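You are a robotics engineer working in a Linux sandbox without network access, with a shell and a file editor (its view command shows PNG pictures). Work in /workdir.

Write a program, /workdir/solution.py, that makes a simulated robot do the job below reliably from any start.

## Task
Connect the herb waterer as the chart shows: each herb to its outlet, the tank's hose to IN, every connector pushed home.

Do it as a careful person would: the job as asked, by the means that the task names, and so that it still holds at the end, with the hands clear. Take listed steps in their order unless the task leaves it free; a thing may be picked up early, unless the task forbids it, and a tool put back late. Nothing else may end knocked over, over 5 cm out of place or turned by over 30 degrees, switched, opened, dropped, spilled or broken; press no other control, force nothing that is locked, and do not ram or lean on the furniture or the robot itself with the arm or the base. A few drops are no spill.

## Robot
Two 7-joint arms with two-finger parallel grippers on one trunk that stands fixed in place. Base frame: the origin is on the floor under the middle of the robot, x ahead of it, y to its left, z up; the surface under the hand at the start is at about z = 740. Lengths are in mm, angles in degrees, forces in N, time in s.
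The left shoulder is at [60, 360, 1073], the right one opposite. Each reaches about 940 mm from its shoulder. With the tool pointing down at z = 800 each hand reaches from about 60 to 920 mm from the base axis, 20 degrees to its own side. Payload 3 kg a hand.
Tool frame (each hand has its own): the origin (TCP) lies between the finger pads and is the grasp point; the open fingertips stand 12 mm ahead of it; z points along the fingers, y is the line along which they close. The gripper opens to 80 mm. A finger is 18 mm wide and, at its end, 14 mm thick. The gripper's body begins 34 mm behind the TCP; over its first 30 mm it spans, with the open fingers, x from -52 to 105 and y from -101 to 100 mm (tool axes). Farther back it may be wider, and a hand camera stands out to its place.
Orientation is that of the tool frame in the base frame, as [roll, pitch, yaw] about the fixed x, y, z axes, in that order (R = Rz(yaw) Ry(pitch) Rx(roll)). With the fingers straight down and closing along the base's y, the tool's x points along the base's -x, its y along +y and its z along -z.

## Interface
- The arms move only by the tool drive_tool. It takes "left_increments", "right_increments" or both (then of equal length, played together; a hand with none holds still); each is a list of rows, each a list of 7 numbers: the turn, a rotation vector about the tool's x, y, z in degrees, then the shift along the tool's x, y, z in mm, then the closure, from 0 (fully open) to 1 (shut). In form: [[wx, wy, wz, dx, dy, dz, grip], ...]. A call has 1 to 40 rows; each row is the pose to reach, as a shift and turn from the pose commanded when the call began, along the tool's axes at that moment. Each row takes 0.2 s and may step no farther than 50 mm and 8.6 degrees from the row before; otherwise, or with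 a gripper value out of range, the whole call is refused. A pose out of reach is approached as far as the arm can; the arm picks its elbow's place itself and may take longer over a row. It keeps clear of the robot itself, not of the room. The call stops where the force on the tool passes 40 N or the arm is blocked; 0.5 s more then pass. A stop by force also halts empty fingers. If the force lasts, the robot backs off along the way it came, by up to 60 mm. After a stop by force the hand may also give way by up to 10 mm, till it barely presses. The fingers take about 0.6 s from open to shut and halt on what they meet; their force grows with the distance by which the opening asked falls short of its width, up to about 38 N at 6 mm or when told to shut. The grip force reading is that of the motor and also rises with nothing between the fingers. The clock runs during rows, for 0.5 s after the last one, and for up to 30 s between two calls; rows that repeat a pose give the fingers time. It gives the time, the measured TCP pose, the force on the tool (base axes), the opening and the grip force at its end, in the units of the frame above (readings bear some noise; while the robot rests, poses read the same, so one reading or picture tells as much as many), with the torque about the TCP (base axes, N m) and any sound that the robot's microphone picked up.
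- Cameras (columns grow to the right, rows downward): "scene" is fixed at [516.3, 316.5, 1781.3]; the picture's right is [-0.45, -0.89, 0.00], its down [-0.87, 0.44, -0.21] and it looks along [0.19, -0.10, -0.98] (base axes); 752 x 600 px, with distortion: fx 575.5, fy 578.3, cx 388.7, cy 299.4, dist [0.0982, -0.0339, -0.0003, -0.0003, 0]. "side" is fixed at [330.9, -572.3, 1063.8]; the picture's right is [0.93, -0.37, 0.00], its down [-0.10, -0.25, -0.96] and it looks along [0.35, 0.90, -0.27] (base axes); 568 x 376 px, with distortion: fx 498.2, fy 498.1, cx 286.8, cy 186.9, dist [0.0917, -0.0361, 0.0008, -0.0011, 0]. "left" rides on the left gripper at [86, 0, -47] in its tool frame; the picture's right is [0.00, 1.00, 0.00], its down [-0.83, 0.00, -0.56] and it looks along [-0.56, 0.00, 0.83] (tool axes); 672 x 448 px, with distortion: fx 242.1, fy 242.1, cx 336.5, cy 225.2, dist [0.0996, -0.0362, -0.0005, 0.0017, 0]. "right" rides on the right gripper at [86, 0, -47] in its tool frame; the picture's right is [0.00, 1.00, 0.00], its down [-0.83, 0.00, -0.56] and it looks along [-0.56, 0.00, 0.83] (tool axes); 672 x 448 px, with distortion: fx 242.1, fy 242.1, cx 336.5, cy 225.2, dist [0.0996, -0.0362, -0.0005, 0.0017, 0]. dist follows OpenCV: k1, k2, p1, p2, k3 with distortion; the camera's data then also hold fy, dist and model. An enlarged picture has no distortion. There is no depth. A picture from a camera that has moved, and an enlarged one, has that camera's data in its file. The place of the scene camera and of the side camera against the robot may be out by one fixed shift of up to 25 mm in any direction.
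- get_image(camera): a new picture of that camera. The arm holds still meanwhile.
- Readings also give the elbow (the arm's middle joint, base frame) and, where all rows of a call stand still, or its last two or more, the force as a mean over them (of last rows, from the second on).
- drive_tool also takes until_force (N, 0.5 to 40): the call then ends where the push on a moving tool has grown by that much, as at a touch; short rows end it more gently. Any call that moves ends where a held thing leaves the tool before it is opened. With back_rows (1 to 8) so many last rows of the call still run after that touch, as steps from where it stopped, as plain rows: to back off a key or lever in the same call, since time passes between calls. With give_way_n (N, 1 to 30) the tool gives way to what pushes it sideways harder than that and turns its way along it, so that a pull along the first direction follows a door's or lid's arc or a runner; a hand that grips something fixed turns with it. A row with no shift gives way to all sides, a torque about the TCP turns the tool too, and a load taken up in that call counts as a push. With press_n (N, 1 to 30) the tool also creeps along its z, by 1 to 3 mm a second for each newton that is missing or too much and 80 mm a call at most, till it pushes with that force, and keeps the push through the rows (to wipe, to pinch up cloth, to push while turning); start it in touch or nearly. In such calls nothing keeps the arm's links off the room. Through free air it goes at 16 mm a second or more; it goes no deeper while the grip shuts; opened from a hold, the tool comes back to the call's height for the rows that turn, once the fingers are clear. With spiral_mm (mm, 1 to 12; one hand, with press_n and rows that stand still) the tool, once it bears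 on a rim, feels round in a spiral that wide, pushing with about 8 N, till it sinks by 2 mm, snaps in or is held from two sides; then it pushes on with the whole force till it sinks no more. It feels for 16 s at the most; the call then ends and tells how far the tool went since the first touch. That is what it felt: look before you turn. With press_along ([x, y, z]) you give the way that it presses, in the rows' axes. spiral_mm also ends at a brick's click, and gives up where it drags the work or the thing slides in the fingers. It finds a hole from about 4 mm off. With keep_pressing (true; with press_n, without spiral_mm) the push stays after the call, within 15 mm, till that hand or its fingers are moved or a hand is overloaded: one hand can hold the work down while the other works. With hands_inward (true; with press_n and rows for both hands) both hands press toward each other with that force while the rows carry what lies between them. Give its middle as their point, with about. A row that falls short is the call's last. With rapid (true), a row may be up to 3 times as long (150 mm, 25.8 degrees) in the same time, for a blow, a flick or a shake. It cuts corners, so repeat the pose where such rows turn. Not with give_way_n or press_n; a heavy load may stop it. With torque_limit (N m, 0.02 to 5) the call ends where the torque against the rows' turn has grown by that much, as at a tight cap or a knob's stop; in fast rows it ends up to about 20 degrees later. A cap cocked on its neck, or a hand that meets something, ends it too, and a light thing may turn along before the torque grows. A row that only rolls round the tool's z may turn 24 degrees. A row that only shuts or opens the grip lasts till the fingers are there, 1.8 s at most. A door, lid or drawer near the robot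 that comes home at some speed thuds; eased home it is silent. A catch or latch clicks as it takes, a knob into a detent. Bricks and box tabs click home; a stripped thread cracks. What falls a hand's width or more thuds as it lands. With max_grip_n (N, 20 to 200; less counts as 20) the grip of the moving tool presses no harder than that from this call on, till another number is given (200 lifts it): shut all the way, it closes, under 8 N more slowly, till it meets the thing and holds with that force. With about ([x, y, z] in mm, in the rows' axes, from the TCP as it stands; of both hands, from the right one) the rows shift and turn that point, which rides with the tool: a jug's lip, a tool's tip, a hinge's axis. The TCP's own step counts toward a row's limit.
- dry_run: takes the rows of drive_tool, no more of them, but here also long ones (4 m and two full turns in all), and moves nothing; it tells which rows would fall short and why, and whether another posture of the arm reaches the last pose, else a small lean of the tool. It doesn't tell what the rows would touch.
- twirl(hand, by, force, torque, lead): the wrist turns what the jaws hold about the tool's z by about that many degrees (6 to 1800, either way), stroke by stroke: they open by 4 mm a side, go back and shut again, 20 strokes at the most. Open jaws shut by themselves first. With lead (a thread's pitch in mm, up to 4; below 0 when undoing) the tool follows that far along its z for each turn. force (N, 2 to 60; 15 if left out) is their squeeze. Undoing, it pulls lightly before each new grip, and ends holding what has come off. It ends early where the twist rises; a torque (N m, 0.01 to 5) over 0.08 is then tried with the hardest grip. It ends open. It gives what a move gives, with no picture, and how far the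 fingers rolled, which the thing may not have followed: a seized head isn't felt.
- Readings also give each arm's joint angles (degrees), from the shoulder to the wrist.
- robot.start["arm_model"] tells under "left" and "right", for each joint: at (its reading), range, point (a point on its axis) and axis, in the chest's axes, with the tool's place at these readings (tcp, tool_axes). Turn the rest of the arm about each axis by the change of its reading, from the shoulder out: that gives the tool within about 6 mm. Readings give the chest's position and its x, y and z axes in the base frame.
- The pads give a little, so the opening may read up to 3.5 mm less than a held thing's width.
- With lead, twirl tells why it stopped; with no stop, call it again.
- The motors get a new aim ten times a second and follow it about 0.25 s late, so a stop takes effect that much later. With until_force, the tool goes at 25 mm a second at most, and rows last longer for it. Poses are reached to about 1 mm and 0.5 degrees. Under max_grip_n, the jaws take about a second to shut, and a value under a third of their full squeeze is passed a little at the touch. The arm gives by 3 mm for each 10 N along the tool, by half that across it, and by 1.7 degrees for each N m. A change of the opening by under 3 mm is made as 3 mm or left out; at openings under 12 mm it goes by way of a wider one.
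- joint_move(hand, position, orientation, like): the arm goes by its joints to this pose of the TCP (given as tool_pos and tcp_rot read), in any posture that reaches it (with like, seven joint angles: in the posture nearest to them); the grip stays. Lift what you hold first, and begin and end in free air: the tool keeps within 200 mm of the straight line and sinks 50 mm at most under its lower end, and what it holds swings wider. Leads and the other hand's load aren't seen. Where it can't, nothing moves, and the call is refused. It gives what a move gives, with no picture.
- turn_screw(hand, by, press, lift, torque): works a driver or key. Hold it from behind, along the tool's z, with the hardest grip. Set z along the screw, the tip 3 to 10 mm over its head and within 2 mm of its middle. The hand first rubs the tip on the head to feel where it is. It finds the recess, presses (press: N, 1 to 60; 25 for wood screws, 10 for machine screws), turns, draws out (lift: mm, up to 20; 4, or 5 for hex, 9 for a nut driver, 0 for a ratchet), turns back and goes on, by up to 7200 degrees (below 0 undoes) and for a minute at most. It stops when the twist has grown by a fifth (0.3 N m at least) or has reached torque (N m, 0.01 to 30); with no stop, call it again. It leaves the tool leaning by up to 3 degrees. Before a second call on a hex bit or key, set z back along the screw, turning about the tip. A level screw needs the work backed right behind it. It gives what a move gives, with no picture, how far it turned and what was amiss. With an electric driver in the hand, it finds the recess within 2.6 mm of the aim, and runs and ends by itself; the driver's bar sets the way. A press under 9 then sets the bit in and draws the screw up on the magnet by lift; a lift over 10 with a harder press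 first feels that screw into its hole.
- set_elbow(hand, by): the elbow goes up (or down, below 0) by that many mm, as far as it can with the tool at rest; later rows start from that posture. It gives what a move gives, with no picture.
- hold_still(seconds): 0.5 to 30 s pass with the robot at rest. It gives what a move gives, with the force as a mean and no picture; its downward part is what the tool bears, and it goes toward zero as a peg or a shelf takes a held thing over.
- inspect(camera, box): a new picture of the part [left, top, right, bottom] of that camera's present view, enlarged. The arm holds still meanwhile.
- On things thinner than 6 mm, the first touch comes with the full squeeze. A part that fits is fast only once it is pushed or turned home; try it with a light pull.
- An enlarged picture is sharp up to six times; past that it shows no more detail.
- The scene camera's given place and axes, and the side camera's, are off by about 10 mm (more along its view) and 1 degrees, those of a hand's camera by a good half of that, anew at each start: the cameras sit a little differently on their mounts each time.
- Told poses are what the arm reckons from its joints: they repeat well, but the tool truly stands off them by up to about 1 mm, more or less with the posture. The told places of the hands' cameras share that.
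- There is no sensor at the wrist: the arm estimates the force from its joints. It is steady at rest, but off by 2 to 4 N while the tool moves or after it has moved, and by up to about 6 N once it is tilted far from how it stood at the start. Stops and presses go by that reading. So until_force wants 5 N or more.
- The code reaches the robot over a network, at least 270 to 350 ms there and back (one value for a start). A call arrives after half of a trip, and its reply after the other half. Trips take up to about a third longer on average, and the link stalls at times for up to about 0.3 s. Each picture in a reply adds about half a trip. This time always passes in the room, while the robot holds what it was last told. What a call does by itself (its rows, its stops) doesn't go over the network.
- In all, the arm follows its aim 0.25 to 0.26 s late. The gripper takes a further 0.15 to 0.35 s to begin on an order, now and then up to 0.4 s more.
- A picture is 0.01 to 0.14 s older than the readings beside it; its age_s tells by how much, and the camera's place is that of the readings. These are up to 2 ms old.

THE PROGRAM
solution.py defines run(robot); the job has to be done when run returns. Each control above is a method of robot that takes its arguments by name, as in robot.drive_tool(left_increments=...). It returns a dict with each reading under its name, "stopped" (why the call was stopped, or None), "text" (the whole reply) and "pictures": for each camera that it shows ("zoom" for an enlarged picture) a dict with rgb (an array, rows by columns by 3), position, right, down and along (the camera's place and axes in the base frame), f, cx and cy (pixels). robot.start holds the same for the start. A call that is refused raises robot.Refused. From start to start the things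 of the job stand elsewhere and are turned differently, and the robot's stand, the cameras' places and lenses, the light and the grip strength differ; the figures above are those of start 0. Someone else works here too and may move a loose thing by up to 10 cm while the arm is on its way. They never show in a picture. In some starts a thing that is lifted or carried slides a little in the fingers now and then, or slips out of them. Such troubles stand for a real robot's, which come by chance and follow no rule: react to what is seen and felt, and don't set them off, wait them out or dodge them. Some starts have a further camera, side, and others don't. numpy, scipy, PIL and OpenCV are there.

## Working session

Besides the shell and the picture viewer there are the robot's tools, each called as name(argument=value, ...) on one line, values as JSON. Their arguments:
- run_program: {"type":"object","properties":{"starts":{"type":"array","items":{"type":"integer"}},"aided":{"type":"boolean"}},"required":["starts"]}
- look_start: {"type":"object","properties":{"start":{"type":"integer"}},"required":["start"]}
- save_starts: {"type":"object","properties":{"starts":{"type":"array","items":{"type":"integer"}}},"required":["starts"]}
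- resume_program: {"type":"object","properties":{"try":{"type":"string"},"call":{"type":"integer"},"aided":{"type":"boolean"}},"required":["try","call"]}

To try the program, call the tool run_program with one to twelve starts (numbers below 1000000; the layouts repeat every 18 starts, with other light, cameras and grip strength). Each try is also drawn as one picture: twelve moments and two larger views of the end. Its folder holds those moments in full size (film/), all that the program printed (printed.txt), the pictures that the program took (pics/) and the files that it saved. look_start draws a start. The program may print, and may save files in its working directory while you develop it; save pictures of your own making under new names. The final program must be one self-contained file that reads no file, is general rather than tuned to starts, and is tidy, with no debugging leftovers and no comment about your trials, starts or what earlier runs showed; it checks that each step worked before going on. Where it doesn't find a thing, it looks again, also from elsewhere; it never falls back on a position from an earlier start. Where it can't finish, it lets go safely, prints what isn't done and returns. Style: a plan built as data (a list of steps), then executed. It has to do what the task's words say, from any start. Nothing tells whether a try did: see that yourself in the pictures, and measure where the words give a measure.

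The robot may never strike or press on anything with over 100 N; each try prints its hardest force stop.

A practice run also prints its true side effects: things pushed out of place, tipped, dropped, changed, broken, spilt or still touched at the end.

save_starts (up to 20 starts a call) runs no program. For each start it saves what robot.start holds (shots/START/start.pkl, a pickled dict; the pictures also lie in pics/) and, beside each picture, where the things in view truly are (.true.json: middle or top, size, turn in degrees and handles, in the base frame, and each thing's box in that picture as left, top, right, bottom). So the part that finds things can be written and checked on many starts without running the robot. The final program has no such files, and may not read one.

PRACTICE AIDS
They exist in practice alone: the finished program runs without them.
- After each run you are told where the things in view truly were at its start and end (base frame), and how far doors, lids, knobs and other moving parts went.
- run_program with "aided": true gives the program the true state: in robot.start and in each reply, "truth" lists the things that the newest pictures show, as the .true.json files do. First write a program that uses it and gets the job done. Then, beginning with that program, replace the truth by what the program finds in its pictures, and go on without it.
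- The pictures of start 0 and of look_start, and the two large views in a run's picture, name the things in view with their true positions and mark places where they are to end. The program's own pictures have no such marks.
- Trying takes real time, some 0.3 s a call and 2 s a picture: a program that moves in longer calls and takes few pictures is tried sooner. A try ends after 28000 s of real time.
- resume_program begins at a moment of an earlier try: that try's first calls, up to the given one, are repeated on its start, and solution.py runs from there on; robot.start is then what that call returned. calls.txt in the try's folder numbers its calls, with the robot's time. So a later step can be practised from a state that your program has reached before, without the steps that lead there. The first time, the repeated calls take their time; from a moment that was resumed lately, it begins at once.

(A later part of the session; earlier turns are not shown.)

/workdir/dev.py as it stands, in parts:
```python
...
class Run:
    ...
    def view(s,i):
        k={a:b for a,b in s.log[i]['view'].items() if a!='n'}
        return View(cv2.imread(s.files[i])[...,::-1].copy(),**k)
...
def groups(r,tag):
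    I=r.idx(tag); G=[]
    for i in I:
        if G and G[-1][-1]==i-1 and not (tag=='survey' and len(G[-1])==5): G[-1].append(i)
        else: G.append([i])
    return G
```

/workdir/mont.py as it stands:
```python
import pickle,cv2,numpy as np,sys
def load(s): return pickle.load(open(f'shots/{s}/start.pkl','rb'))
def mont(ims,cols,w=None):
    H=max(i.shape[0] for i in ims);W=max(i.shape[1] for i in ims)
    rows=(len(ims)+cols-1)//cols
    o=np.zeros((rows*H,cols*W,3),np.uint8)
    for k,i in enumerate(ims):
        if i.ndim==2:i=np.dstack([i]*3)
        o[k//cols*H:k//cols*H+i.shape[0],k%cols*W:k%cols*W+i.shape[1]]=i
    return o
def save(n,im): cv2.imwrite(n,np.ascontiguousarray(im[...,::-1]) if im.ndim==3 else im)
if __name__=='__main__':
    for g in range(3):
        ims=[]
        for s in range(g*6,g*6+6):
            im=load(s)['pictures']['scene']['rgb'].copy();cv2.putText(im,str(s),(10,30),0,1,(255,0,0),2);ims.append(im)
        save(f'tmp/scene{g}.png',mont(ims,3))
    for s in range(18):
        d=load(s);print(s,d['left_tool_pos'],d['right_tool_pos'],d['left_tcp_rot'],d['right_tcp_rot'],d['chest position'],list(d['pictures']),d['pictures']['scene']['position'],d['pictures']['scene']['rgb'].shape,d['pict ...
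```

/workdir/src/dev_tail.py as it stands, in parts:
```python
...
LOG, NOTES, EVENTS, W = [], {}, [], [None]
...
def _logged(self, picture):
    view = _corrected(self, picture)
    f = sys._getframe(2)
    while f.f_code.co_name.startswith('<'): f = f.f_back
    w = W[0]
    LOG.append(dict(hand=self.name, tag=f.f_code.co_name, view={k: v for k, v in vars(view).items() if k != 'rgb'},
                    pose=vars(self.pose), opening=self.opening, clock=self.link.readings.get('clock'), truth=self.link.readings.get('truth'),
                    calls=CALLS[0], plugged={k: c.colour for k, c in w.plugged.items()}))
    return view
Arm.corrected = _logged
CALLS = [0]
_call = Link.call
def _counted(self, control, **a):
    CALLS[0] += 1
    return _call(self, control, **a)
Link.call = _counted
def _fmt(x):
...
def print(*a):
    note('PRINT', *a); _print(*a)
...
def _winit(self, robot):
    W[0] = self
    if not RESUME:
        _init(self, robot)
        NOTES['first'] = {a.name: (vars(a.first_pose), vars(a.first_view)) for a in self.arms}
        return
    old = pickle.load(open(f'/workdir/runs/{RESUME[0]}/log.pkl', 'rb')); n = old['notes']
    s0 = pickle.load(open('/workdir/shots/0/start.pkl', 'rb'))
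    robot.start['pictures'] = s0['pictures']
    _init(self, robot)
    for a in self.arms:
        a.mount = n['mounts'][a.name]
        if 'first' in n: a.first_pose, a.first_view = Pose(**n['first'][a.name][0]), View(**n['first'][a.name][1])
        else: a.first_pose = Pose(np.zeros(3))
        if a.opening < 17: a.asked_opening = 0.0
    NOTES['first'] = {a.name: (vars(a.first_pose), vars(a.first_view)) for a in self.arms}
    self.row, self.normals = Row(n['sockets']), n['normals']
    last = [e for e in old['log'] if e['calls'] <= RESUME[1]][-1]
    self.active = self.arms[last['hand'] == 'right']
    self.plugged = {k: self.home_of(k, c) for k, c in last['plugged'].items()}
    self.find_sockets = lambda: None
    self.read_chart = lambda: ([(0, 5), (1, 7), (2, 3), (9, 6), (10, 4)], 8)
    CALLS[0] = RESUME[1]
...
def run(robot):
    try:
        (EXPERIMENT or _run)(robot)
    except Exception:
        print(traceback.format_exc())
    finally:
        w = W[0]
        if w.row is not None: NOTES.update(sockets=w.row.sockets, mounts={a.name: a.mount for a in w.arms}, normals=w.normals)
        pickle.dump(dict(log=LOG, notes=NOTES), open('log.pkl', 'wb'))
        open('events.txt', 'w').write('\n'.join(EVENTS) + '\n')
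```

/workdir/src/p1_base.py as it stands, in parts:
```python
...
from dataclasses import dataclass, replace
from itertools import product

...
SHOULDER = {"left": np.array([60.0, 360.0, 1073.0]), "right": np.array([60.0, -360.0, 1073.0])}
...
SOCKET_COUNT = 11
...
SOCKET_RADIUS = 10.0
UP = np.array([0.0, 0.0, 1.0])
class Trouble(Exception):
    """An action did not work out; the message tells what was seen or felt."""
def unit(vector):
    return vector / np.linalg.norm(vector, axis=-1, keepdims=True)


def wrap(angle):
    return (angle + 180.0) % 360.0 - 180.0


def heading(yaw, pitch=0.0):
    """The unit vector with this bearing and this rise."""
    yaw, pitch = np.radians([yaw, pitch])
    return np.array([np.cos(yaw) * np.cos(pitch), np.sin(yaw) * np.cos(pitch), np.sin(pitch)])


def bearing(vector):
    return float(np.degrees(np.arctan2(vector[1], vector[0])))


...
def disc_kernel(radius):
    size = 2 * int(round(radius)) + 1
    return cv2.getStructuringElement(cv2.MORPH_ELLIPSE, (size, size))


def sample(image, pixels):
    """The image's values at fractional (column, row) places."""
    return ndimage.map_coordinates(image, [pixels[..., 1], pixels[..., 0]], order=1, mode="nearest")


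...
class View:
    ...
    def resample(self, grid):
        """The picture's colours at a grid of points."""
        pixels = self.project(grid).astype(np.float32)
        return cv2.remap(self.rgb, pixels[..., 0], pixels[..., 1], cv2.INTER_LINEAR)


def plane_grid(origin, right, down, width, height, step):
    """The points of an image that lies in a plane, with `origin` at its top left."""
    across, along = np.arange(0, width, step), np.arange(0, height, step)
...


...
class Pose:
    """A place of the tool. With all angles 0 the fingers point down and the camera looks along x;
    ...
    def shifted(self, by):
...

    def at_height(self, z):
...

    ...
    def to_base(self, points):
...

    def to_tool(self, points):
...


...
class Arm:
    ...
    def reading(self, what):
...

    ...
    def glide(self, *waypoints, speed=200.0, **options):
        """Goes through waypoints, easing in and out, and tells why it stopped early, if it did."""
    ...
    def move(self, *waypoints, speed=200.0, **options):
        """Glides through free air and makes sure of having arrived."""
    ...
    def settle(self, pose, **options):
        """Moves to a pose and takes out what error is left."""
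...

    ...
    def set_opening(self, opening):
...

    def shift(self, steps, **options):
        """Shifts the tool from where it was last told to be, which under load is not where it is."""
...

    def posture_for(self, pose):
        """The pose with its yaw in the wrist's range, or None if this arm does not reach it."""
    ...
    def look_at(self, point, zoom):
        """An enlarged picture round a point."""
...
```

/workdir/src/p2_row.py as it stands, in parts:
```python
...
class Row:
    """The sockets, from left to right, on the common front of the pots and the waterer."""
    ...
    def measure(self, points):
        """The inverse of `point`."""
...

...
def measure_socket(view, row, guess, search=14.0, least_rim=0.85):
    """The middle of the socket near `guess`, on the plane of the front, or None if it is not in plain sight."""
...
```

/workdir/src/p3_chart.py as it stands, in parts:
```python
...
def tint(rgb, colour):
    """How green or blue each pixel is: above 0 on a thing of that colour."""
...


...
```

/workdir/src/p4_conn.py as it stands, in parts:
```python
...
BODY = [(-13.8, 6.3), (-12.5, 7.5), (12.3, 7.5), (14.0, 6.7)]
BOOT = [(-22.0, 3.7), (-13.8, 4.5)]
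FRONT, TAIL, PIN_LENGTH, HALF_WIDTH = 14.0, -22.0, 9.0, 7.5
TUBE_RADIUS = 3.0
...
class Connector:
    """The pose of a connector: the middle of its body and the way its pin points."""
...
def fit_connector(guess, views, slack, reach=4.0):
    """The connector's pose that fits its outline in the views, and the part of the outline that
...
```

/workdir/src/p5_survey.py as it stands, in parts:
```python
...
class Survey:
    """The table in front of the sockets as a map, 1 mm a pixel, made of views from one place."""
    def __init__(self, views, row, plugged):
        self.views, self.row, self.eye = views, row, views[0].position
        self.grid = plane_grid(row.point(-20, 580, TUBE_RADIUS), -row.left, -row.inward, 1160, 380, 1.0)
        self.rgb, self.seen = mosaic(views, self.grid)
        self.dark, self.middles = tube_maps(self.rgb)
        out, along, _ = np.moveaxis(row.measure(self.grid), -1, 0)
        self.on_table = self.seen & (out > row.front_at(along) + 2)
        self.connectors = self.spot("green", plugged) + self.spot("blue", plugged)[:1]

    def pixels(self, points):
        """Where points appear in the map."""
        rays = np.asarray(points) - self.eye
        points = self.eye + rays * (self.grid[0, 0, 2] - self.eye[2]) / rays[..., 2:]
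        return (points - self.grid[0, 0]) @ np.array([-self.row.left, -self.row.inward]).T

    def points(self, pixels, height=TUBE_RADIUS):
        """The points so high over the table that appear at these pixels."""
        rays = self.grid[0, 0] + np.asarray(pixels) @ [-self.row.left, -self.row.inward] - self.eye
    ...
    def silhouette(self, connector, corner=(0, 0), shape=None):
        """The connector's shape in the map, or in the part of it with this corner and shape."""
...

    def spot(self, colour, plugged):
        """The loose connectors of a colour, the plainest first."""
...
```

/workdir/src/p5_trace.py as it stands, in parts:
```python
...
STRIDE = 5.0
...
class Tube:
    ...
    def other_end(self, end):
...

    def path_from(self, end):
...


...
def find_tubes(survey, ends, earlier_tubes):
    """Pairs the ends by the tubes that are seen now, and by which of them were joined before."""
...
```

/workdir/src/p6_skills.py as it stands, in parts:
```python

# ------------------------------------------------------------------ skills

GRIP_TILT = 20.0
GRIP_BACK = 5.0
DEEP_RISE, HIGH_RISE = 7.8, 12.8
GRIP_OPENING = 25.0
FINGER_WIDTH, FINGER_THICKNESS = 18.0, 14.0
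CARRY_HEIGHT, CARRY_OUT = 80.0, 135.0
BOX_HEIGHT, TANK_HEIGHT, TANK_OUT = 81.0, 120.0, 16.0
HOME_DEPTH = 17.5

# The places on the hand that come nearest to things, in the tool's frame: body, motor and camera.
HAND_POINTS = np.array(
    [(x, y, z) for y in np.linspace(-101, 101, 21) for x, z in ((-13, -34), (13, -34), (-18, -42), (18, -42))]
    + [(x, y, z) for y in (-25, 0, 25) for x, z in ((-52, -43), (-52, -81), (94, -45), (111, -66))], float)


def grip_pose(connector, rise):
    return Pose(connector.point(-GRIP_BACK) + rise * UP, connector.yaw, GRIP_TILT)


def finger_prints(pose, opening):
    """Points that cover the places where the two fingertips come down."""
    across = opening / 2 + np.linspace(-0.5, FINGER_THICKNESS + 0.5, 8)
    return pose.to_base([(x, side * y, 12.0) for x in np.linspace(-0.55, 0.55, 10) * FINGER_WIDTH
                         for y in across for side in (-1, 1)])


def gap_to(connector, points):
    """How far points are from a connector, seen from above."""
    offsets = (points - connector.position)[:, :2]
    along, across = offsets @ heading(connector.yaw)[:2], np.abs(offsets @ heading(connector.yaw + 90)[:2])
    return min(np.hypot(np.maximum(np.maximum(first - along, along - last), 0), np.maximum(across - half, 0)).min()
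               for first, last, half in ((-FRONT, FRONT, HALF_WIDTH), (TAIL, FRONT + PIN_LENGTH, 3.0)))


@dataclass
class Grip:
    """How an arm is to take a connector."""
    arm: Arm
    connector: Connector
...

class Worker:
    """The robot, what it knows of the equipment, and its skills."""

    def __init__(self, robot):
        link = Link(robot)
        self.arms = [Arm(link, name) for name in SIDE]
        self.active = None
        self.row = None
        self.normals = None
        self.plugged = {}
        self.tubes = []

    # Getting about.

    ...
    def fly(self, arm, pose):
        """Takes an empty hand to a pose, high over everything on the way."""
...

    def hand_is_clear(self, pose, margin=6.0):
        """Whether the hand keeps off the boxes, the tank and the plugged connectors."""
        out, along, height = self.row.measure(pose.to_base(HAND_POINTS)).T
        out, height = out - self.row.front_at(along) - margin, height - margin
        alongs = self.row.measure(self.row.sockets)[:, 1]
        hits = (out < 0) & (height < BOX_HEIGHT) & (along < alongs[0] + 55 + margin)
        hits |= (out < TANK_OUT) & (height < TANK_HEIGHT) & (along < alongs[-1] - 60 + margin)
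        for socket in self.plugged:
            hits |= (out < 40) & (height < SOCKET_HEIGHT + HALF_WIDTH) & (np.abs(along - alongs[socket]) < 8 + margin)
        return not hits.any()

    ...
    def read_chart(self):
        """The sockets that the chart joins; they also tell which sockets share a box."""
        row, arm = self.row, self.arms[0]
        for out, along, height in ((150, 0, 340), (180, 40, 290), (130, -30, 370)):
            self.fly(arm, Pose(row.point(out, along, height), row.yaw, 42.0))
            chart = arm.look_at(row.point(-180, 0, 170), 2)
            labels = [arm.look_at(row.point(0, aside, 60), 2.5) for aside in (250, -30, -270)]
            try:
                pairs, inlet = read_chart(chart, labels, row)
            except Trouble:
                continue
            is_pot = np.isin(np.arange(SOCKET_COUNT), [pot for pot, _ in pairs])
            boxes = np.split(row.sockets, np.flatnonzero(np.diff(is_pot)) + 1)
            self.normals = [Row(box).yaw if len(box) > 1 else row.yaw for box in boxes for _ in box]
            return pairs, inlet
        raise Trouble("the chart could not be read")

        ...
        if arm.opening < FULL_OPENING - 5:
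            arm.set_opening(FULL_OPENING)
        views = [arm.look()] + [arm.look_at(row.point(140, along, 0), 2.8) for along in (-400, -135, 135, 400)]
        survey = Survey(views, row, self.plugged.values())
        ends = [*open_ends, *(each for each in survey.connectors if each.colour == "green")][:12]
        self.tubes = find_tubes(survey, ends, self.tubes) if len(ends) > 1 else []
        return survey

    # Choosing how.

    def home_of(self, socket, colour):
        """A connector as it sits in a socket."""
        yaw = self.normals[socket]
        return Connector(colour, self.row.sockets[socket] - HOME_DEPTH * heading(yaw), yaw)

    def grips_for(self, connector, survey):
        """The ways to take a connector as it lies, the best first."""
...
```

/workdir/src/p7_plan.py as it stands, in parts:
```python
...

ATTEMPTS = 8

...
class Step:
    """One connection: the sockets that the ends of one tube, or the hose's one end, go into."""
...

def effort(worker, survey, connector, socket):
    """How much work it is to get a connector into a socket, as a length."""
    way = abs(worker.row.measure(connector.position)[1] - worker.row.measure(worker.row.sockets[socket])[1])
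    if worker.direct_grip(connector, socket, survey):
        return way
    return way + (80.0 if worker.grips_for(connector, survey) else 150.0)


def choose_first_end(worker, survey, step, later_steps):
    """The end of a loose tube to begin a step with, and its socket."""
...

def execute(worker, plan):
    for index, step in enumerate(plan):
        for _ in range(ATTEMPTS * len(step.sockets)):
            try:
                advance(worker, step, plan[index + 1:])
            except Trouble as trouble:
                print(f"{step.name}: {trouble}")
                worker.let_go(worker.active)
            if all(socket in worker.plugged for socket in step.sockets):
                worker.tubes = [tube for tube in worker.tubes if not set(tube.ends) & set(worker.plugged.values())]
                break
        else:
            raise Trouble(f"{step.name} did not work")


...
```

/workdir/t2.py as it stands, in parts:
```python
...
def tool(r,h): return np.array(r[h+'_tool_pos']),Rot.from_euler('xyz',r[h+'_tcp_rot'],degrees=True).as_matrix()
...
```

```bash
cd /workdir; cut -d']' -f2- runs/014_start0/events.txt | head -30 | cut -c1-420; cat > t1.py <<'EOF'
exec(open('/workdir/dev.py').read())
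r=Run('014_start0'); row=Row(r.notes['sockets']); s=row.sockets[4]
ims=[]
for i in range(len(r.log)):
    v=r.view(i); g=plane_grid(s+np.array([-45,0,20.]),np.array([1.,0,0]),-UP,55,40,.14)
    im=v.resample(g); im[::6,int(45/.14)]=(255,255,0); ims.append(im)
save('tmp/a.png',mont(ims,4))
EOF
python t1.py
```

```text
 before [(array([-29.9,  -0.5,   0.3]), 90)]
 in -11.0:2 -10.2:2 -9.4:2 -8.5:2 -7.0:2 -7.0:2 -5.8:3 -4.7:5 -4.2:7 -4.2:7 -3.6:8 -3.1:10 -1.7:9 -1.7:8 -1.2:11 -0.8:13 -0.7:15 -0.1:17 0.2:19 1.8:18 2.7:18 3.6:18 4.4:18 4.6:23 4.6:24 4.6:28 4.7:31 4.8:34 [-34.    2.8   6.1] [-0.01, -0.05, -0.04]
 max [(array([-12.9,  -0.5,  -0.7]), 90)]
 out 4.8:31 4.8:23 4.8:20 4.8:16 4.8:9 4.7:6 4.7:2
 unloaded [(array([-12.9,  -0.5,  -0.7]), 90)]
 out 4.0:-2 2.8:-3 1.0:-4 -0.7:-2 -1.6:-3 -3.1:-4 -4.4:-4 -6.2:-3 -7.9:-3 -9.2:-3 -11.0:-3 -11.9:-4
 1.50 0 0 -8.0:5 -5.1:5 -3.3:5 -0.3:6 2.3:5 3.0:10 4.3:13 4.7:21 4.7:30 [-29.6   3.8   1. ] [ 4.7  4.3 -0.3]
    [(array([-12.9,   3.5,  -0.7]), 90)]
    out 4.7:18 4.7:11 4.7:-0 1.6:-1 -1.9:-2 -3.8:-1 -6.8:-2
 2.50 0 0 -7.8:3 -5.7:4 -2.9:4 -0.1:5 2.6:4 3.9:8 4.4:14 4.6:20 4.6:28 [-28.2   4.1  -2.3] [4.6 3.9 0.1]
    [(array([-12.9,   3.5,  -0.7]), 89)]
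    out 4.6:21 4.6:9 4.1:4 1.3:-0 -1.6:-0 -4.7:-1 -7.4:-1
 3.50 0 0 -8.3:2 -6.1:4 -3.3:5 -1.5:5 2.1:6 3.5:7 4.2:13 4.6:17 4.6:25 [-24.8   2.9  -3.2] [4.6 4.6 0.2]
    [(array([-12.9,   3.5,  -0.7]), 89)]
    out 4.6:18 4.6:7 3.7:2 0.6:-0 -2.2:-1 -5.3:-2 -8.3:-2
 0 -2 0 -8.4:7 -6.3:10 -4.7:11 -2.1:11 0.7:10 2.7:11 4.3:13 4.4:23 [-22.6   5.9   5.7] [ 4.4 -2.7 -0.5]
    [(array([-13.9,  -3.5,  -0.7]), 91)]
    out 4.4:15 4.3:4 3.2:-3 0.0:-5 -2.9:-4 -5.5:-3 -8.6:-5
 0 -3 0 -10.7:4 -8.5:9 -7.4:14 -5.3:15 -2.4:15 -0.7:15 2.5:15 2.6:23 [-23.3   1.1  14.7] [ 2.6  6.3 -2.6]
    [(array([-15.9,   5.5,  -1.7]), 95)]
    out 2.6:13 2.5:5 2.5:-6 0.6:-9 -3.4:-8 -5.7:-7 -8.2:-11
 PRINT Traceback (most recent call last):
  File "solution.py", line 1394, in run
    (EXPERIMENT or _run)(robot)
    ~~~~~~~~~~~~~~~~~~~~^^^^^^^
  File "solution.py", line 1424, in EXPERIMENT
    L.settle(p.shifted(-10*ax))
    ~~~~~~~~^^^^^^^^^^^^^^^^^^^
  File "solution.py", line 278, in settle
    self.move(pose, speed=80.0, **options)
```

View /workdir/tmp/a.png

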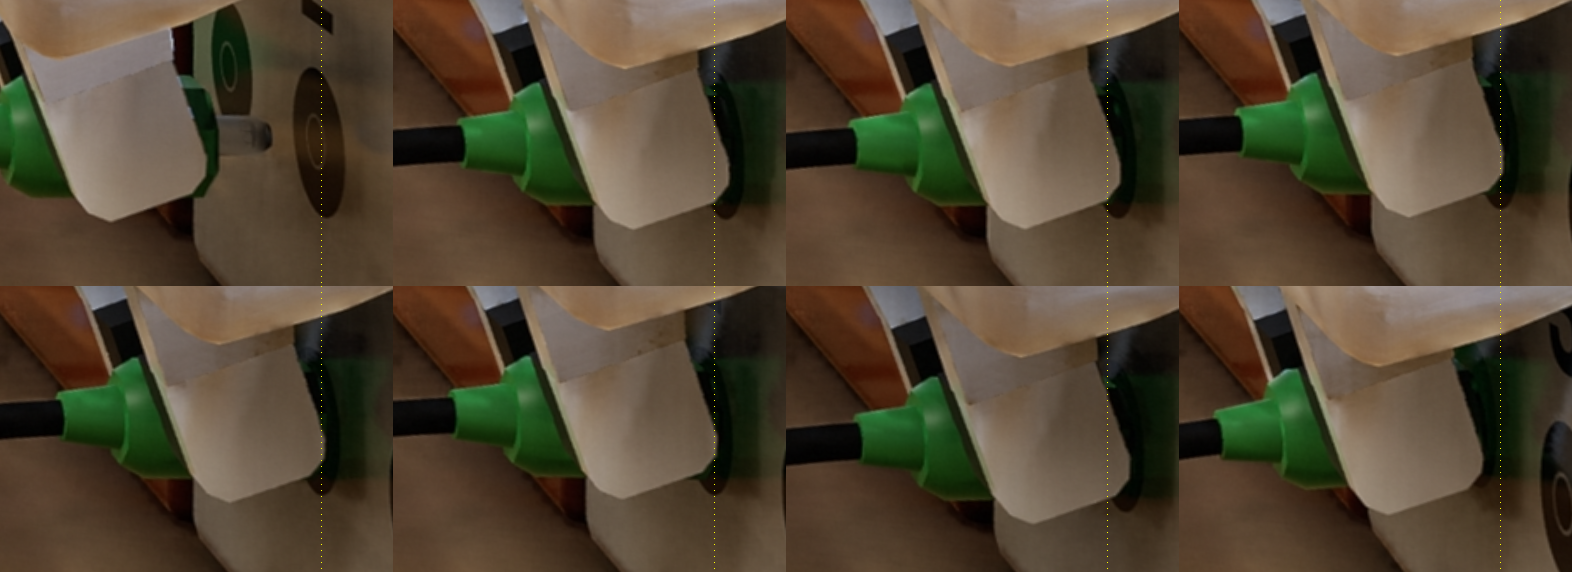

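```bash
cd /workdir; python - <<'EOF'
s=open('/workdir/src/p2_row.py').read()
s+='''

def follow_box(row, box, free, views):
    """The places of a box's sockets, after it may have slid a little, from views of the free ones."""
    sockets = row.sockets[box]
    rays = []
    for view, index in product(views, free):
        place = measure_socket(view, row, row.sockets[index], least_rim=0.65)
        if place is not None:
            rays.append((box.index(index), view.position, unit(place - view.position)))
    if not rays:
        raise Trouble("the socket is not in sight")
    middle = sockets.mean(axis=0)

    def moved(change):
        return Rotation.from_euler("z", change[3], degrees=True).apply(sockets - middle) + middle + change[:3]

    def misses(change):
        return np.concatenate([np.cross(moved(change)[index] - eye, ray) for index, eye, ray in rays]
                              + [change * [0.05, 0.02, 0.05, 0.1]])

    return moved(least_squares(misses, np.zeros(4), loss="soft_l1", f_scale=0.5).x)
'''
open('/workdir/src/p2_row.py','w').write(s)

s=open('/workdir/src/p4_conn.py').read()
s=s.replace("14.0, -22.0, 9.0, 7.5","14.0, -22.0, 8.0, 7.5")
s+='''

def gap_at_socket(view, home):
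    """How far a connector stands off its socket, seen from above, or None if it is not in the socket.
    The gap shows as a wider band of the socket's dark disc over the connector's front edge."""
    socket, beside = home.point(FRONT), heading(home.yaw + 90)
    step = 0.1
    strip = view.resample(plane_grid(socket + 1.5 * beside + 17 * UP, -beside, -UP, 3, 34, step)).mean(axis=1)
    value = strip.max(axis=1)
    coloured = ndimage.minimum_filter1d(tint(strip, home.colour) > 0.05, 11, origin=-5)
    dark = value < (value[:15].mean() + value.min()) / 2
    if not coloured.any() or not dark[:coloured.argmax()].any():
        return None
    sight = socket - view.position
    band = (coloured.argmax() - dark.argmax()) * step
    return (band - SOCKET_RADIUS + BODY[-1][1]) * (sight @ home.axis) / -sight[2]
'''
open('/workdir/src/p4_conn.py','w').write(s)

s=open('/workdir/src/p5_survey.py').read()
s=s.replace('''self.spot("blue", plugged)[:1]
''','''self.spot("blue", plugged)[:1]
        self.cords = (self.dark > 0.8) | (tint(self.rgb, "blue") > 0.1)
        for connector in self.connectors:
            self.cords &= (self.dark > 0.8) | (cv2.dilate(self.silhouette(connector), disc_kernel(2)) == 0)

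    def cords_at(self, points):
        """How many of these points lie under a tube or the hose."""
        columns, lines = np.round(self.pixels(points)).astype(int).T
        return int(self.cords[np.clip(lines, 0, len(self.cords) - 1), np.clip(columns, 0, self.cords.shape[1] - 1)].sum())
''')
open('/workdir/src/p5_survey.py','w').write(s)

s=open('/workdir/src/p6_skills.py').read()
head='''

# ------------------------------------------------------------------ skills

# The hand leans back and grips a connector's rear, which keeps its motor out of the plants.
GRIP_TILT, GRIP_BACK = 28.0, 9.0
# Heights of the tool over the table: fingertips just over the table, or just over the tubes.
DEEP, HIGH = 15.7, 20.5
GRIP_OPENING, TUBE_OPENING = 22.0, 15.0
FINGER_WIDTH, FINGER_THICKNESS, FINGER_AHEAD = 18.0, 14.0, 12.0
CARRY_HEIGHT, CARRY_OUT = 80.0, 135.0
BOX_HEIGHT, PLANT_HEIGHT, TANK_HEIGHT, TANK_OUT = 81.0, 150.0, 120.0, 16.0

# The places on the hand that come nearest to things, in the tool's frame.
CAMERA_POINTS = np.array([(x, y, z) for y in np.linspace(-24, 24, 7) for x, z in ((94, -45), (111, -66))], float)
HAND_POINTS = np.array(
    [(x, y, z) for y in np.linspace(-101, 101, 21) for x, z in ((-13, -34), (13, -34), (-18, -42), (18, -42))]
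    + [(-52, y, z) for y in (-40, 0, 40) for z in (-43, -81)] + list(CAMERA_POINTS), float)


def finger_prints(pose, inner, outer):
    """Points that cover the fingertips' way, from `inner` to `outer` on both sides of the tool."""
    return pose.to_base([(x, side * y, FINGER_AHEAD) for x in np.linspace(-0.55, 0.55, 10) * FINGER_WIDTH
                         for y in np.linspace(inner, outer, 10) for side in (-1, 1)])


def gap_to(connector, points):
    """How far points are from a connector, seen from above."""
    offsets = (points - connector.position)[:, :2]
    along, across = offsets @ heading(connector.yaw)[:2], np.abs(offsets @ heading(connector.yaw + 90)[:2])
    return min(np.hypot(np.maximum(np.maximum(first - along, along - last), 0), np.maximum(across - half, 0)).min()
               for first, last, half in ((-FRONT, FRONT, HALF_WIDTH), (TAIL, FRONT + PIN_LENGTH, 3.0)))


@dataclass
class Grip:
    """How to take a connector: by its body, `back` behind its middle, or by its tube at a given pose."""
    connector: Connector
    rise: float
    back: float = GRIP_BACK
    tilt: float = GRIP_TILT
    turn: float = 0.0
    on_tube: Pose = None
    arm: Arm = None

    @property
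    def opening(self):
        return TUBE_OPENING if self.on_tube else GRIP_OPENING

    def pose(self, connector=None):
        """The hand's pose, for the connector where it lies or in another place."""
        connector = connector or self.connector
        if self.on_tube:
            return self.on_tube.shifted(connector.position - self.connector.position)
        return Pose(connector.point(-self.back) + (self.rise - HALF_WIDTH) * UP, connector.yaw + self.turn, self.tilt)


@dataclass
class Held:
    """A connector between the fingers: its middle in the tool's frame, and its pitch less the hand's tilt."""
    colour: str
    position: np.ndarray
    lean: float

    @classmethod
    def of(cls, connector, pose):
        return cls(connector.colour, pose.to_tool(connector.position), connector.pitch - pose.tilt)

    def connector(self, pose):
        return Connector(self.colour, pose.to_base(self.position), pose.yaw, pose.tilt + self.lean, pose.roll)

    def pose_for(self, connector):
        """The hand's pose that puts it there, as nearly as the hand's camera and motor allow."""
        pose = Pose(np.zeros(3), connector.yaw, float(np.clip(-self.lean, GRIP_TILT - 4, GRIP_TILT + 7)))
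        return pose.shifted(connector.point(FRONT + PIN_LENGTH) - self.connector(pose).point(FRONT + PIN_LENGTH))


'''
a=s.index('class Worker:'); b=s.index('    # Choosing how.')
mid=s[a:b]
mid=mid.replace("        self.normals = None\n","        self.boxes = []\n").replace("        self.tubes = []\n","        self.tubes = []\n        self.failed_at = []\n")
mid=mid.replace('''            boxes = np.split(row.sockets, np.flatnonzero(np.diff(is_pot)) + 1)
            self.normals = [Row(box).yaw if len(box) > 1 else row.yaw for box in boxes for _ in box]
''','''            self.boxes = [box.tolist() for box in np.split(np.arange(SOCKET_COUNT), np.flatnonzero(np.diff(is_pot)) + 1)]
''')
mid=mid.replace("margin=6.0","margin=5.0").replace("(height < BOX_HEIGHT) & (along < alongs[0] + 55 + margin)","(height < PLANT_HEIGHT) & (along < alongs[0] + 55 + margin)").replace("BOX_HEIGHT","PLANT_HEIGHT")
head=head.replace("BOX_HEIGHT, PLANT_HEIGHT, TANK_HEIGHT, TANK_OUT = 81.0, ","PLANT_HEIGHT, TANK_HEIGHT, TANK_OUT = ")
tail='''    def box_of(self, socket):
        return next(box for box in self.boxes if socket in box)

    def home_of(self, socket, colour):
        """A connector as it sits in a socket."""
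        box = self.box_of(socket)
        yaw = Row(self.row.sockets[box]).yaw if len(box) > 1 else self.row.yaw
        return Connector(colour, self.row.sockets[socket] - FRONT * heading(yaw), yaw)

    # Choosing how.

    def has_room(self, grip, survey):
        """Whether the hand can come down and shut there without meeting anything else."""
        pose, half = grip.pose(), TUBE_RADIUS if grip.on_tube else HALF_WIDTH
        outer = grip.opening / 2 + FINGER_THICKNESS
        prints, camera = finger_prints(pose, half + 2.5, outer), pose.to_base(CAMERA_POINTS)
        others = [other for other in survey.connectors if other is not grip.connector or grip.on_tube]
        low = np.vstack([prints, camera[camera[:, 2] < self.row.table + 2 * HALF_WIDTH + 0.5]])
        if any(gap_to(other, low) < 0.5 for other in others) or not self.hand_is_clear(pose):
            return False
        if not grip.on_tube and survey.cords_at(finger_prints(pose, 0.0, 4.0) * [1, 1, 0] + (self.row.table + 14) * UP) > 10:
            return False
        return grip.rise == HIGH or survey.cords_at(prints) <= 3

    def workable(self, grips, survey):
        """Those of the grips that there is room for, once for each arm that reaches them, the nearer first."""
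        for grip in grips:
            place = grip.pose().position
            if all(np.linalg.norm(place - failed) > 6.0 for failed in self.failed_at) and self.has_room(grip, survey):
                for arm in sorted(self.arms, key=lambda arm: np.linalg.norm(place - SHOULDER[arm.name])):
                    if arm.posture_for(grip.pose()):
                        yield replace(grip, arm=arm)

    def direct_grip(self, connector, socket, survey):
        """The best grip by a hand that can take the connector straight to the socket, or None."""
        home = self.home_of(socket, connector.colour)
        grips = self.workable([Grip(connector, DEEP), Grip(connector, HIGH, GRIP_BACK - 1.5)], survey)
        return next((grip for grip in grips if grip.arm.posture_for(grip.pose(home).shifted(5 * home.axis))), None)

    def any_grips(self, connector, survey):
        """The grips by which a connector can at least be moved: on its body, then on its tube."""
        grips = [Grip(connector, rise, back if turn == 0 else -back, 20.0, turn)
                 for back in (3.0, -4.0, 9.0, -11.0) for rise in (DEEP, HIGH) for turn in (0.0, 180.0)]
        path = self.path_of(connector)
        for before, point, after in zip(path[2:50], path[4:], path[6:]):
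            for turn in (0.0, 180.0):
                pose = Pose(point, bearing(before - after) + turn, 12.0).at_height(self.row.table + 14.4)
                grips.append(Grip(connector, DEEP, on_tube=pose.shifted(-1.0 * heading(pose.yaw))))
        return self.workable(grips, survey)

    def tube_of(self, connector):
        return next((tube for tube in self.tubes if connector in tube.ends), None)

    def path_of(self, connector):
        """The points of a connector's tube from its boot on; where that is not traced, its first stretch."""
        tube = self.tube_of(connector)
        if tube and len(tube.path):
            return tube.path_from(connector)
        return np.array([connector.point(TAIL - STRIDE * count) for count in range(1, 13)])

    def free_place(self, grip, survey, socket):
        """A near place with room round it where a gripped connector can be laid, and taken to its socket from."""
        row, old, tube = self.row, grip.connector, self.tube_of(grip.connector)
        anchor = tube.other_end(old).position if tube else row.sockets[-1]
        others = sum((survey.silhouette(other) for other in survey.connectors if other is not old), np.uint8(0) * survey.cords)
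        room, open_table = (cv2.distanceTransform((busy == 0).astype(np.uint8), cv2.DIST_L2, 3)
                            for busy in (others, survey.cords))
        backward = unit((grip.pose().position - old.position) * [1, 1, 0]) if grip.on_tube else None
        places = []
        for out, along, turn in product(range(115, 216, 10), range(-450, 451, 10), [0] if grip.on_tube else [0, -25, 25]):
            new = Connector(old.colour, row.point(out, along, HALF_WIDTH), old.yaw + turn)
            way = new.position - old.position
            if np.linalg.norm(way) > 20 and (backward is None or way @ backward > 0.5 * np.linalg.norm(way)):
                pixels = survey.pixels([new.point(ahead) for ahead in (-12, 0, 12)])
                places.append((np.linalg.norm(way) / 5 + abs(turn) / 5 - min(sample(room, pixels).min(), 36)
                               - 0.5 * min(sample(open_table, pixels).min(), 12), new))
        for _, new in sorted(places, key=lambda place: place[0]):
            again = Grip(new, HIGH)
            takers = [arm for arm in self.arms if socket is None or arm.posture_for(again.pose(self.home_of(socket, old.colour)))]
            if (np.linalg.norm(new.position - anchor) < max(np.linalg.norm(old.position - anchor), 520.0)
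                    and grip.arm.posture_for(grip.pose(new)) and self.hand_is_clear(grip.pose(new))
                    and self.hand_is_clear(again.pose(), 12.0)
                    and any(arm.posture_for(again.pose().shifted(-20 * arm.side * row.left)) for arm in takers)):
                return new
        return None

    def rake_start(self, connector, survey):
        """An arm and a pose for its shut fingers between the boxes and a connector or its tube, or None."""
        row = self.row
        places = [(connector.point(-4), HALF_WIDTH, 19.5)] + [(point, TUBE_RADIUS, 15.8) for point in self.path_of(connector)[1:30]]
        for (place, half, height), tilt in product(places, (22.0, 28.0)):
            start = Pose(place + (half + 8) * row.inward, row.yaw, tilt).at_height(row.table + height)
            prints = finger_prints(start, 0.0, FINGER_THICKNESS)
            arms = [arm for arm in self.arms if arm.posture_for(start)]
            if arms and self.hand_is_clear(start, 2.0) and all(gap_to(each, prints) > 0.5 for each in survey.connectors):
                return min(arms, key=lambda arm: np.linalg.norm(place - SHOULDER[arm.name])), start
        return None

    # Handling.

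    def take(self, grip):
        """Looks closely at a connector and grips it; gives it as it then lies."""
        arm, connector = grip.arm, grip.connector
        pose = arm.posture_for(grip.pose())
        arm.asked_opening = grip.opening
        self.fly(arm, pose.shifted(95 * UP))
        self.failed_at.append(pose.position)
        if not grip.on_tube:
            views = [arm.look_at(connector.position, 3)]
            arm.move(pose.shifted(40 * UP))
            views.append(arm.look_at(connector.position, 2.5))
            connector, agreeing = fit_connector(connector, views, [4, 4, 1, 8, 3, 10], 5.0)
            note("close", self.row.measure(connector.position), connector.yaw, connector.pitch, agreeing)
            if agreeing < 0.45:
                raise Trouble("the connector is not as it was seen")
            aim = grip.pose(connector)
            pose = replace(aim, yaw=pose.yaw + wrap(aim.yaw - pose.yaw))
            pose = pose.at_height(max(pose.position[2] - 0.5, self.row.table + grip.rise))
        arm.settle(pose.shifted(18 * UP))
        if arm.glide(pose, speed=30.0, until_force=12.0) and arm.pose.position[2] > pose.position[2] + 2.0:
            raise Trouble("the fingers came down on something")
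        arm.set_opening(0.0)
        note("gripped", arm)
        self.check_grip(grip)
        self.failed_at.clear()
        return connector

    @staticmethod
    def check_grip(grip):
        least, most = (2.0, 8.0) if grip.on_tube else (12.0, 16.5)
        if not least < grip.arm.opening < most:
            raise Trouble(f"the {grip.arm.name} hand's opening of {grip.arm.opening:.1f} mm shows a bad grip")

    def carry(self, grip, pose):
        """Lifts a gripped connector and takes it to a pose, keeping the hand's body away from the boxes."""
        arm, row = grip.arm, self.row
        start, goal = row.measure([arm.pose.position, pose.position])
        lead = np.clip(goal[1] - start[1], -50, 50)
        arm.move(arm.pose.at_height(row.table + CARRY_HEIGHT), speed=80.0)
        self.check_grip(grip)
        arm.move(replace(arm.pose, position=row.point(max(start[0], CARRY_OUT), start[1] + lead, CARRY_HEIGHT)),
                 replace(pose, position=row.point(max(goal[0], CARRY_OUT), goal[1], CARRY_HEIGHT)),
                 pose.at_height(row.table + CARRY_HEIGHT), pose, speed=120.0)
        self.check_grip(grip)

    def sight(self, grip, held, socket):
        """Measures, from both sides of the socket, where its box stands now and how the connector is held."""
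        arm, home, box = grip.arm, self.home_of(socket, held.colour), self.box_of(socket)
        hover = held.pose_for(home).shifted(-40 * home.axis + 30 * UP)
        aside = 32 * self.row.left * np.sign((arm.pose.position - hover.position) @ self.row.left)
        self.carry(grip, hover.shifted(aside))
        views = [arm.look_at(home.point(FRONT), 1.4)]
        arm.move(hover.shifted(-aside), speed=100.0)
        views.append(arm.look_at(home.point(FRONT), 1.4))
        old = self.row.sockets[socket].copy()
        self.row.sockets[box] = follow_box(self.row, box, [each for each in box if each not in self.plugged], views)
        for each, plugged in self.plugged.items():
            vars(plugged).update(vars(self.home_of(each, plugged.colour)))
        guess = held.connector(arm.pose)
        connector, agreeing = fit_connector(guess, [arm.look_at(guess.position, 3)], [0.5, 1, 2, 0.5, 2, 1])
        note("held", connector.position - guess.position, wrap(connector.yaw - guess.yaw), connector.pitch, guess.pitch, agreeing,
             "box", self.row.sockets[socket] - old, wrap(self.home_of(socket, "").yaw - home.yaw))
        self.check_grip(grip)
        if agreeing < 0.45 or abs(connector.pitch) > 12:
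            raise Trouble("the connector has slipped in the fingers")
        return Held.of(connector, arm.pose)

    @staticmethod
    def push(arm, pose, axis, force):
        """Pushes along an axis with this force at most and tells how far short of a pose the tool ends."""
        short = (pose.position - arm.pose.position) @ axis
        arm.shift(np.linspace(0, short + 20, 41)[1:, None] * axis, until_force=force)
        note("push", force, arm.pose.position - pose.position, arm.pose.tilt - pose.tilt, arm.force, arm.reading("moment"))
        return (pose.position - arm.pose.position) @ axis

    def plug(self, grip, socket):
        """Takes a connector to a socket and pushes it home."""
        arm, lying = grip.arm, self.take(grip)
        held = Held.of(lying, arm.pose)
        held = self.sight(grip, replace(held, position=held.position * [1, 0, 1]), socket)
        home = self.home_of(socket, held.colour)
        pose = held.pose_for(home)
        arm.move(pose.shifted(-18 * home.axis + 24 * UP), pose.shifted(-15 * home.axis), speed=60.0)
        arm.settle(pose.shifted(-12 * home.axis))
        if self.push(arm, pose, home.axis, 30.0) > PIN_LENGTH - 3.5:
            arm.shift([np.zeros(3)] * 3, press_n=12.0, spiral_mm=4.0, press_along=(home.axis @ arm.pose.axes).tolist())
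            note("spiral", arm.pose.position - pose.position, arm.link.readings["text"][:300])
            if self.push(arm, pose, home.axis, 28.0) > PIN_LENGTH - 3.5:
                arm.glide(arm.pose.shifted(-15 * home.axis), speed=30.0)
                raise Trouble("the pin does not go into the socket")
        for force in (34.0, 36.0, None):
            gap = self.release_and_check(arm, home)
            note("gap", gap)
            if gap is None or gap > PIN_LENGTH:
                raise Trouble("the connector has not stayed in its socket")
            if gap < 1.5 or force is None:
                break
            pose = Grip(home, HALF_WIDTH + 8.0, GRIP_BACK + 1.0, GRIP_TILT + 5.0).pose()
            arm.move(pose.shifted(-gap * home.axis + 30 * UP), pose.shifted(-gap * home.axis), speed=60.0)
            arm.set_opening(0.0)
            self.push(arm, pose, home.axis, force)
        self.plugged[socket] = home
        return home

    def release_and_check(self, arm, home):
        """Lets a plugged connector go and looks from above how far it stands off its socket."""
        arm.set_opening(GRIP_OPENING)
        arm.move(arm.pose.shifted(25 * UP - 4 * home.axis), speed=50.0)
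        arm.move(Pose(home.point(-45) + 95 * UP, home.yaw, 10.0), speed=100.0)
        return gap_at_socket(arm.look_at(home.point(FRONT), 4), home)

    def let_go(self, arm):
        """Puts down whatever a hand may hold and raises it."""
        if arm.opening > 2.0 and arm.asked_opening == 0.0:
            out, along, height = self.row.measure(arm.pose.position)
            if height > 30:
                arm.glide(replace(arm.pose, position=self.row.point(max(out, CARRY_OUT), along, height)), speed=80.0)
                arm.glide(arm.pose.at_height(self.row.table + HIGH + 1.0), speed=60.0, until_force=12.0)
        arm.set_opening(max(GRIP_OPENING, arm.opening + 4.0))
        arm.glide(arm.pose.at_height(max(arm.pose.position[2], self.row.table + 120)), speed=80.0)

    def rake(self, connector, arm, start):
        """Draws a connector that lies too near the boxes for the hand out toward the robot."""
        row = self.row
        stroke = np.clip(135 - row.measure(connector.position)[0], 25, 80) + 6
        arm.asked_opening = 0.0
        self.fly(arm, start.shifted(35 * UP))
        arm.glide(start, speed=30.0, until_force=12.0)
        arm.glide(arm.pose.shifted(-stroke * row.inward), speed=50.0)
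        arm.move(arm.pose.shifted(3 * row.inward + 50 * UP), speed=80.0)

    def relay(self, grip, new):
        """Lays a connector in a new place."""
        arm = grip.arm
        self.take(grip)
        pose = replace(grip.pose(new), yaw=arm.pose.yaw + wrap(new.yaw - grip.connector.yaw))
        lift = (10.0 if grip.on_tube else 25.0) * UP
        arm.move(arm.pose.shifted(lift), pose.shifted(lift), speed=80.0)
        arm.glide(pose.shifted(2.0 * UP), speed=30.0, until_force=12.0)
        self.let_go(arm)

    def make_ready(self, connector, socket, survey):
        """Moves a connector that cannot be plugged in as it lies, or else the neighbour that hems it in."""
        beside_boxes = not self.hand_is_clear(Grip(connector, HIGH).pose(), 7.0) and abs(connector.axis @ self.row.left) > 0.6
        if beside_boxes and self.row.measure(connector.position)[0] < 160:
            start = self.rake_start(connector, survey)
            if start:
                note("rake", self.row.measure(start[1].position), start[0].name)
                return self.rake(connector, *start)
        nearest = sorted(survey.connectors, key=lambda other: np.linalg.norm(other.position - connector.position))
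        for each in nearest[:3]:
            for grip in islice(self.any_grips(each, survey), 6):
                new = self.free_place(grip, survey, socket if each is connector else None)
                if new:
                    note("relay", each is connector, grip.arm.name, grip.rise, grip.back, grip.turn, bool(grip.on_tube), self.row.measure(grip.pose().position), self.row.measure(new.position), new.yaw)
                    self.relay(grip, new)
                    vars(each).update(vars(new))
                    return None
        self.failed_at.clear()
        raise Trouble("there is no room to take the connector")
'''
open('/workdir/src/p6_skills.py','w').write(head+mid+tail)

s=open('/workdir/src/p7_plan.py').read()
a=s.index('def effort('); b=s.index('def execute(')
s=s[:a]+'''def choose_first_end(worker, survey, step):
    """The end of a loose tube to begin a step with, and its socket. The outermost tube is best, as it
    need not be drawn across the others, and the end whose move leaves the other one lying."""
    def left_to_right(tube):
        return zip(sorted(tube.ends, key=lambda end: -end.position @ worker.row.left), step.sockets)

    def merit(tube):
        out = worker.row.measure(np.vstack([tube.path, *(end.position for end in tube.ends)]))[:, 0].mean()
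        ready = sum(worker.direct_grip(end, socket, survey) is not None for end, socket in left_to_right(tube))
        return out + 30 * ready + 10 * min(tube.sureness, 15)

    def upset(choice):
        end, socket = choice
        span = np.linalg.norm(worker.row.sockets[socket] - tube.other_end(end).position)
        return abs(span - 520) + 100 * (worker.direct_grip(end, socket, survey) is None)

    if not worker.tubes:
        raise Trouble("no loose tube is in sight")
    tube = max(worker.tubes, key=merit)
    return min(left_to_right(tube), key=upset)


def next_move(worker, survey, step):
    """The connector and the socket that a step goes on with."""
    done = [worker.plugged[socket] for socket in step.sockets if socket in worker.plugged]
    if step.colour == "blue":
        choices = [each for each in survey.connectors if each.colour == "blue"]
    elif done:
        choices = [tube.other_end(done[0]) for tube in worker.tubes if done[0] in tube.ends]
    else:
        return choose_first_end(worker, survey, step)
    if not choices:
        raise Trouble("the connector is not in sight")
    return choices[0], next(socket for socket in step.sockets if socket not in worker.plugged)


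def advance(worker, step):
    """Does the next thing that a step needs: plugs a connector in, or makes that possible."""
    survey = worker.survey([worker.plugged[socket] for socket in step.sockets if socket in worker.plugged])
    connector, socket = next_move(worker, survey, step)
    note("MOVE", step.name[:17], socket, worker.row.measure(connector.position), round(connector.yaw), [round(t.sureness) for t in worker.tubes], len(survey.connectors))
    grip, tube = worker.direct_grip(connector, socket, survey), worker.tube_of(connector)
    if grip is None:
        worker.make_ready(connector, socket, survey)
        return
    home = worker.plug(grip, socket)
    if tube:
        tube.ends = tuple(home if end is connector else end for end in tube.ends)


'''+s[b:]
s=s.replace("    for index, step in enumerate(plan):","    for step in plan:").replace("advance(worker, step, plan[index + 1:])","advance(worker, step)").replace("ATTEMPTS = 8","ATTEMPTS = 4")
open('/workdir/src/p7_plan.py','w').write(s)
s=open('/workdir/src/p1_base.py').read()
s=s.replace("from itertools import product","from itertools import islice, product")
open('/workdir/src/p1_base.py','w').write(s)
s=open('/workdir/src/dev_tail.py').read()
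s=s.replace("self.row, self.normals = Row(n['sockets']), n['normals']","self.row, self.boxes = Row(n['sockets'].copy()), [[0, 1, 2], [3, 4, 5, 6, 7, 8], [9, 10]]")
s=s.replace("    self.plugged = {k: self.home_of","    if 'sockets' in last: self.row.sockets[:] = last['sockets']\n    self.plugged = {k: self.home_of")
s=s.replace("calls=CALLS[0], ","calls=CALLS[0], sockets=None if w.row is None else w.row.sockets.copy(), ")
s=s.replace("NOTES.update(sockets=w.row.sockets, mounts={a.name: a.mount for a in w.arms}, normals=w.normals)","NOTES.update(sockets=next((e['sockets'] for e in LOG if e['sockets'] is not None), w.row.sockets), mounts={a.name: a.mount for a in w.arms})")
s=s.replace("    CALLS[0] += 1\n","    CALLS[0] += 1\n    if W[0].arms[0].link.readings['clock'] > LIMIT: raise SystemError('time limit')\n").replace("CALLS = [0]\n","CALLS = [0]\nLIMIT = 2200\n")
open('/workdir/src/dev_tail.py','w').write(s)
EOF
sh build.sh
cat > t1.py <<'EOF'
exec(open('/workdir/dev.py').read())
r=Run('011_start0'); row=Row(r.notes['sockets'])
for G,sock,col in zip(groups(r,'insert'),(8,2,2),('blue','green','green')):
    print(gap_at_socket(r.view(G[-1]),Connector(col,row.sockets[sock]-14*row.inward,row.yaw)))
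class Rb: start=pickle.load(open('shots/0/start.pkl','rb'))
w=Worker(Rb); w.row=row; w.boxes=[[0,1,2],[3,4,5,6,7,8],[9,10]]
w.relay=lambda g,n: None; w.rake=lambda *a: None
def note(*a): print(*a)
SG=groups(r,'survey')
for k,pl in ((0,{}),(2,{8:'blue'}),(4,{8:'blue',2:'green'})):
    w.plugged={s:w.home_of(s,c) for s,c in pl.items()}
    t=time.time(); S=Survey([r.view(i) for i in SG[k]],row,w.plugged.values()); t1=time.time()
    w.tubes=find_tubes(S,[c for c in [*w.plugged.values(),*S.connectors] if c.colour=='green'],[]); t2=time.time()
    step=Step('x','blue',(8,)) if k==0 else Step('x','green',(2,3))
    c,s=next_move(w,S,step); print(k,row.measure(c.position),s,w.direct_grip(c,s,S) is not None)
    w.make_ready(c,s,S); print(t1-t,t2-t1,time.time()-t2)
EOF
python t1.py
```

```text
5.125391643700505
None
5.286054195978049
0 [ 54.7 -52.7   7.5] 8 False
rake [ 39.4 -56.7  19.5] left
5.55085563659668 4.26509690284729 0.006252765655517578
2 [252.7 354.8   7.5] 2 True
relay True left 15.7 3.0 0.0 False [252.7 351.8  15.5] [215.  350.    7.5] 91.05051293858337
5.12823486328125 4.013082027435303 0.37432193756103516
4 [ 202.8 -333.8    7.5] 3 False
relay True right 15.7 -4.0 0.0 False [ 202.5 -337.8   15.9] [ 175.  -320.     7.5] 275.0258793794116
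4.881810665130615 4.00623345375061 0.323483943939209
```

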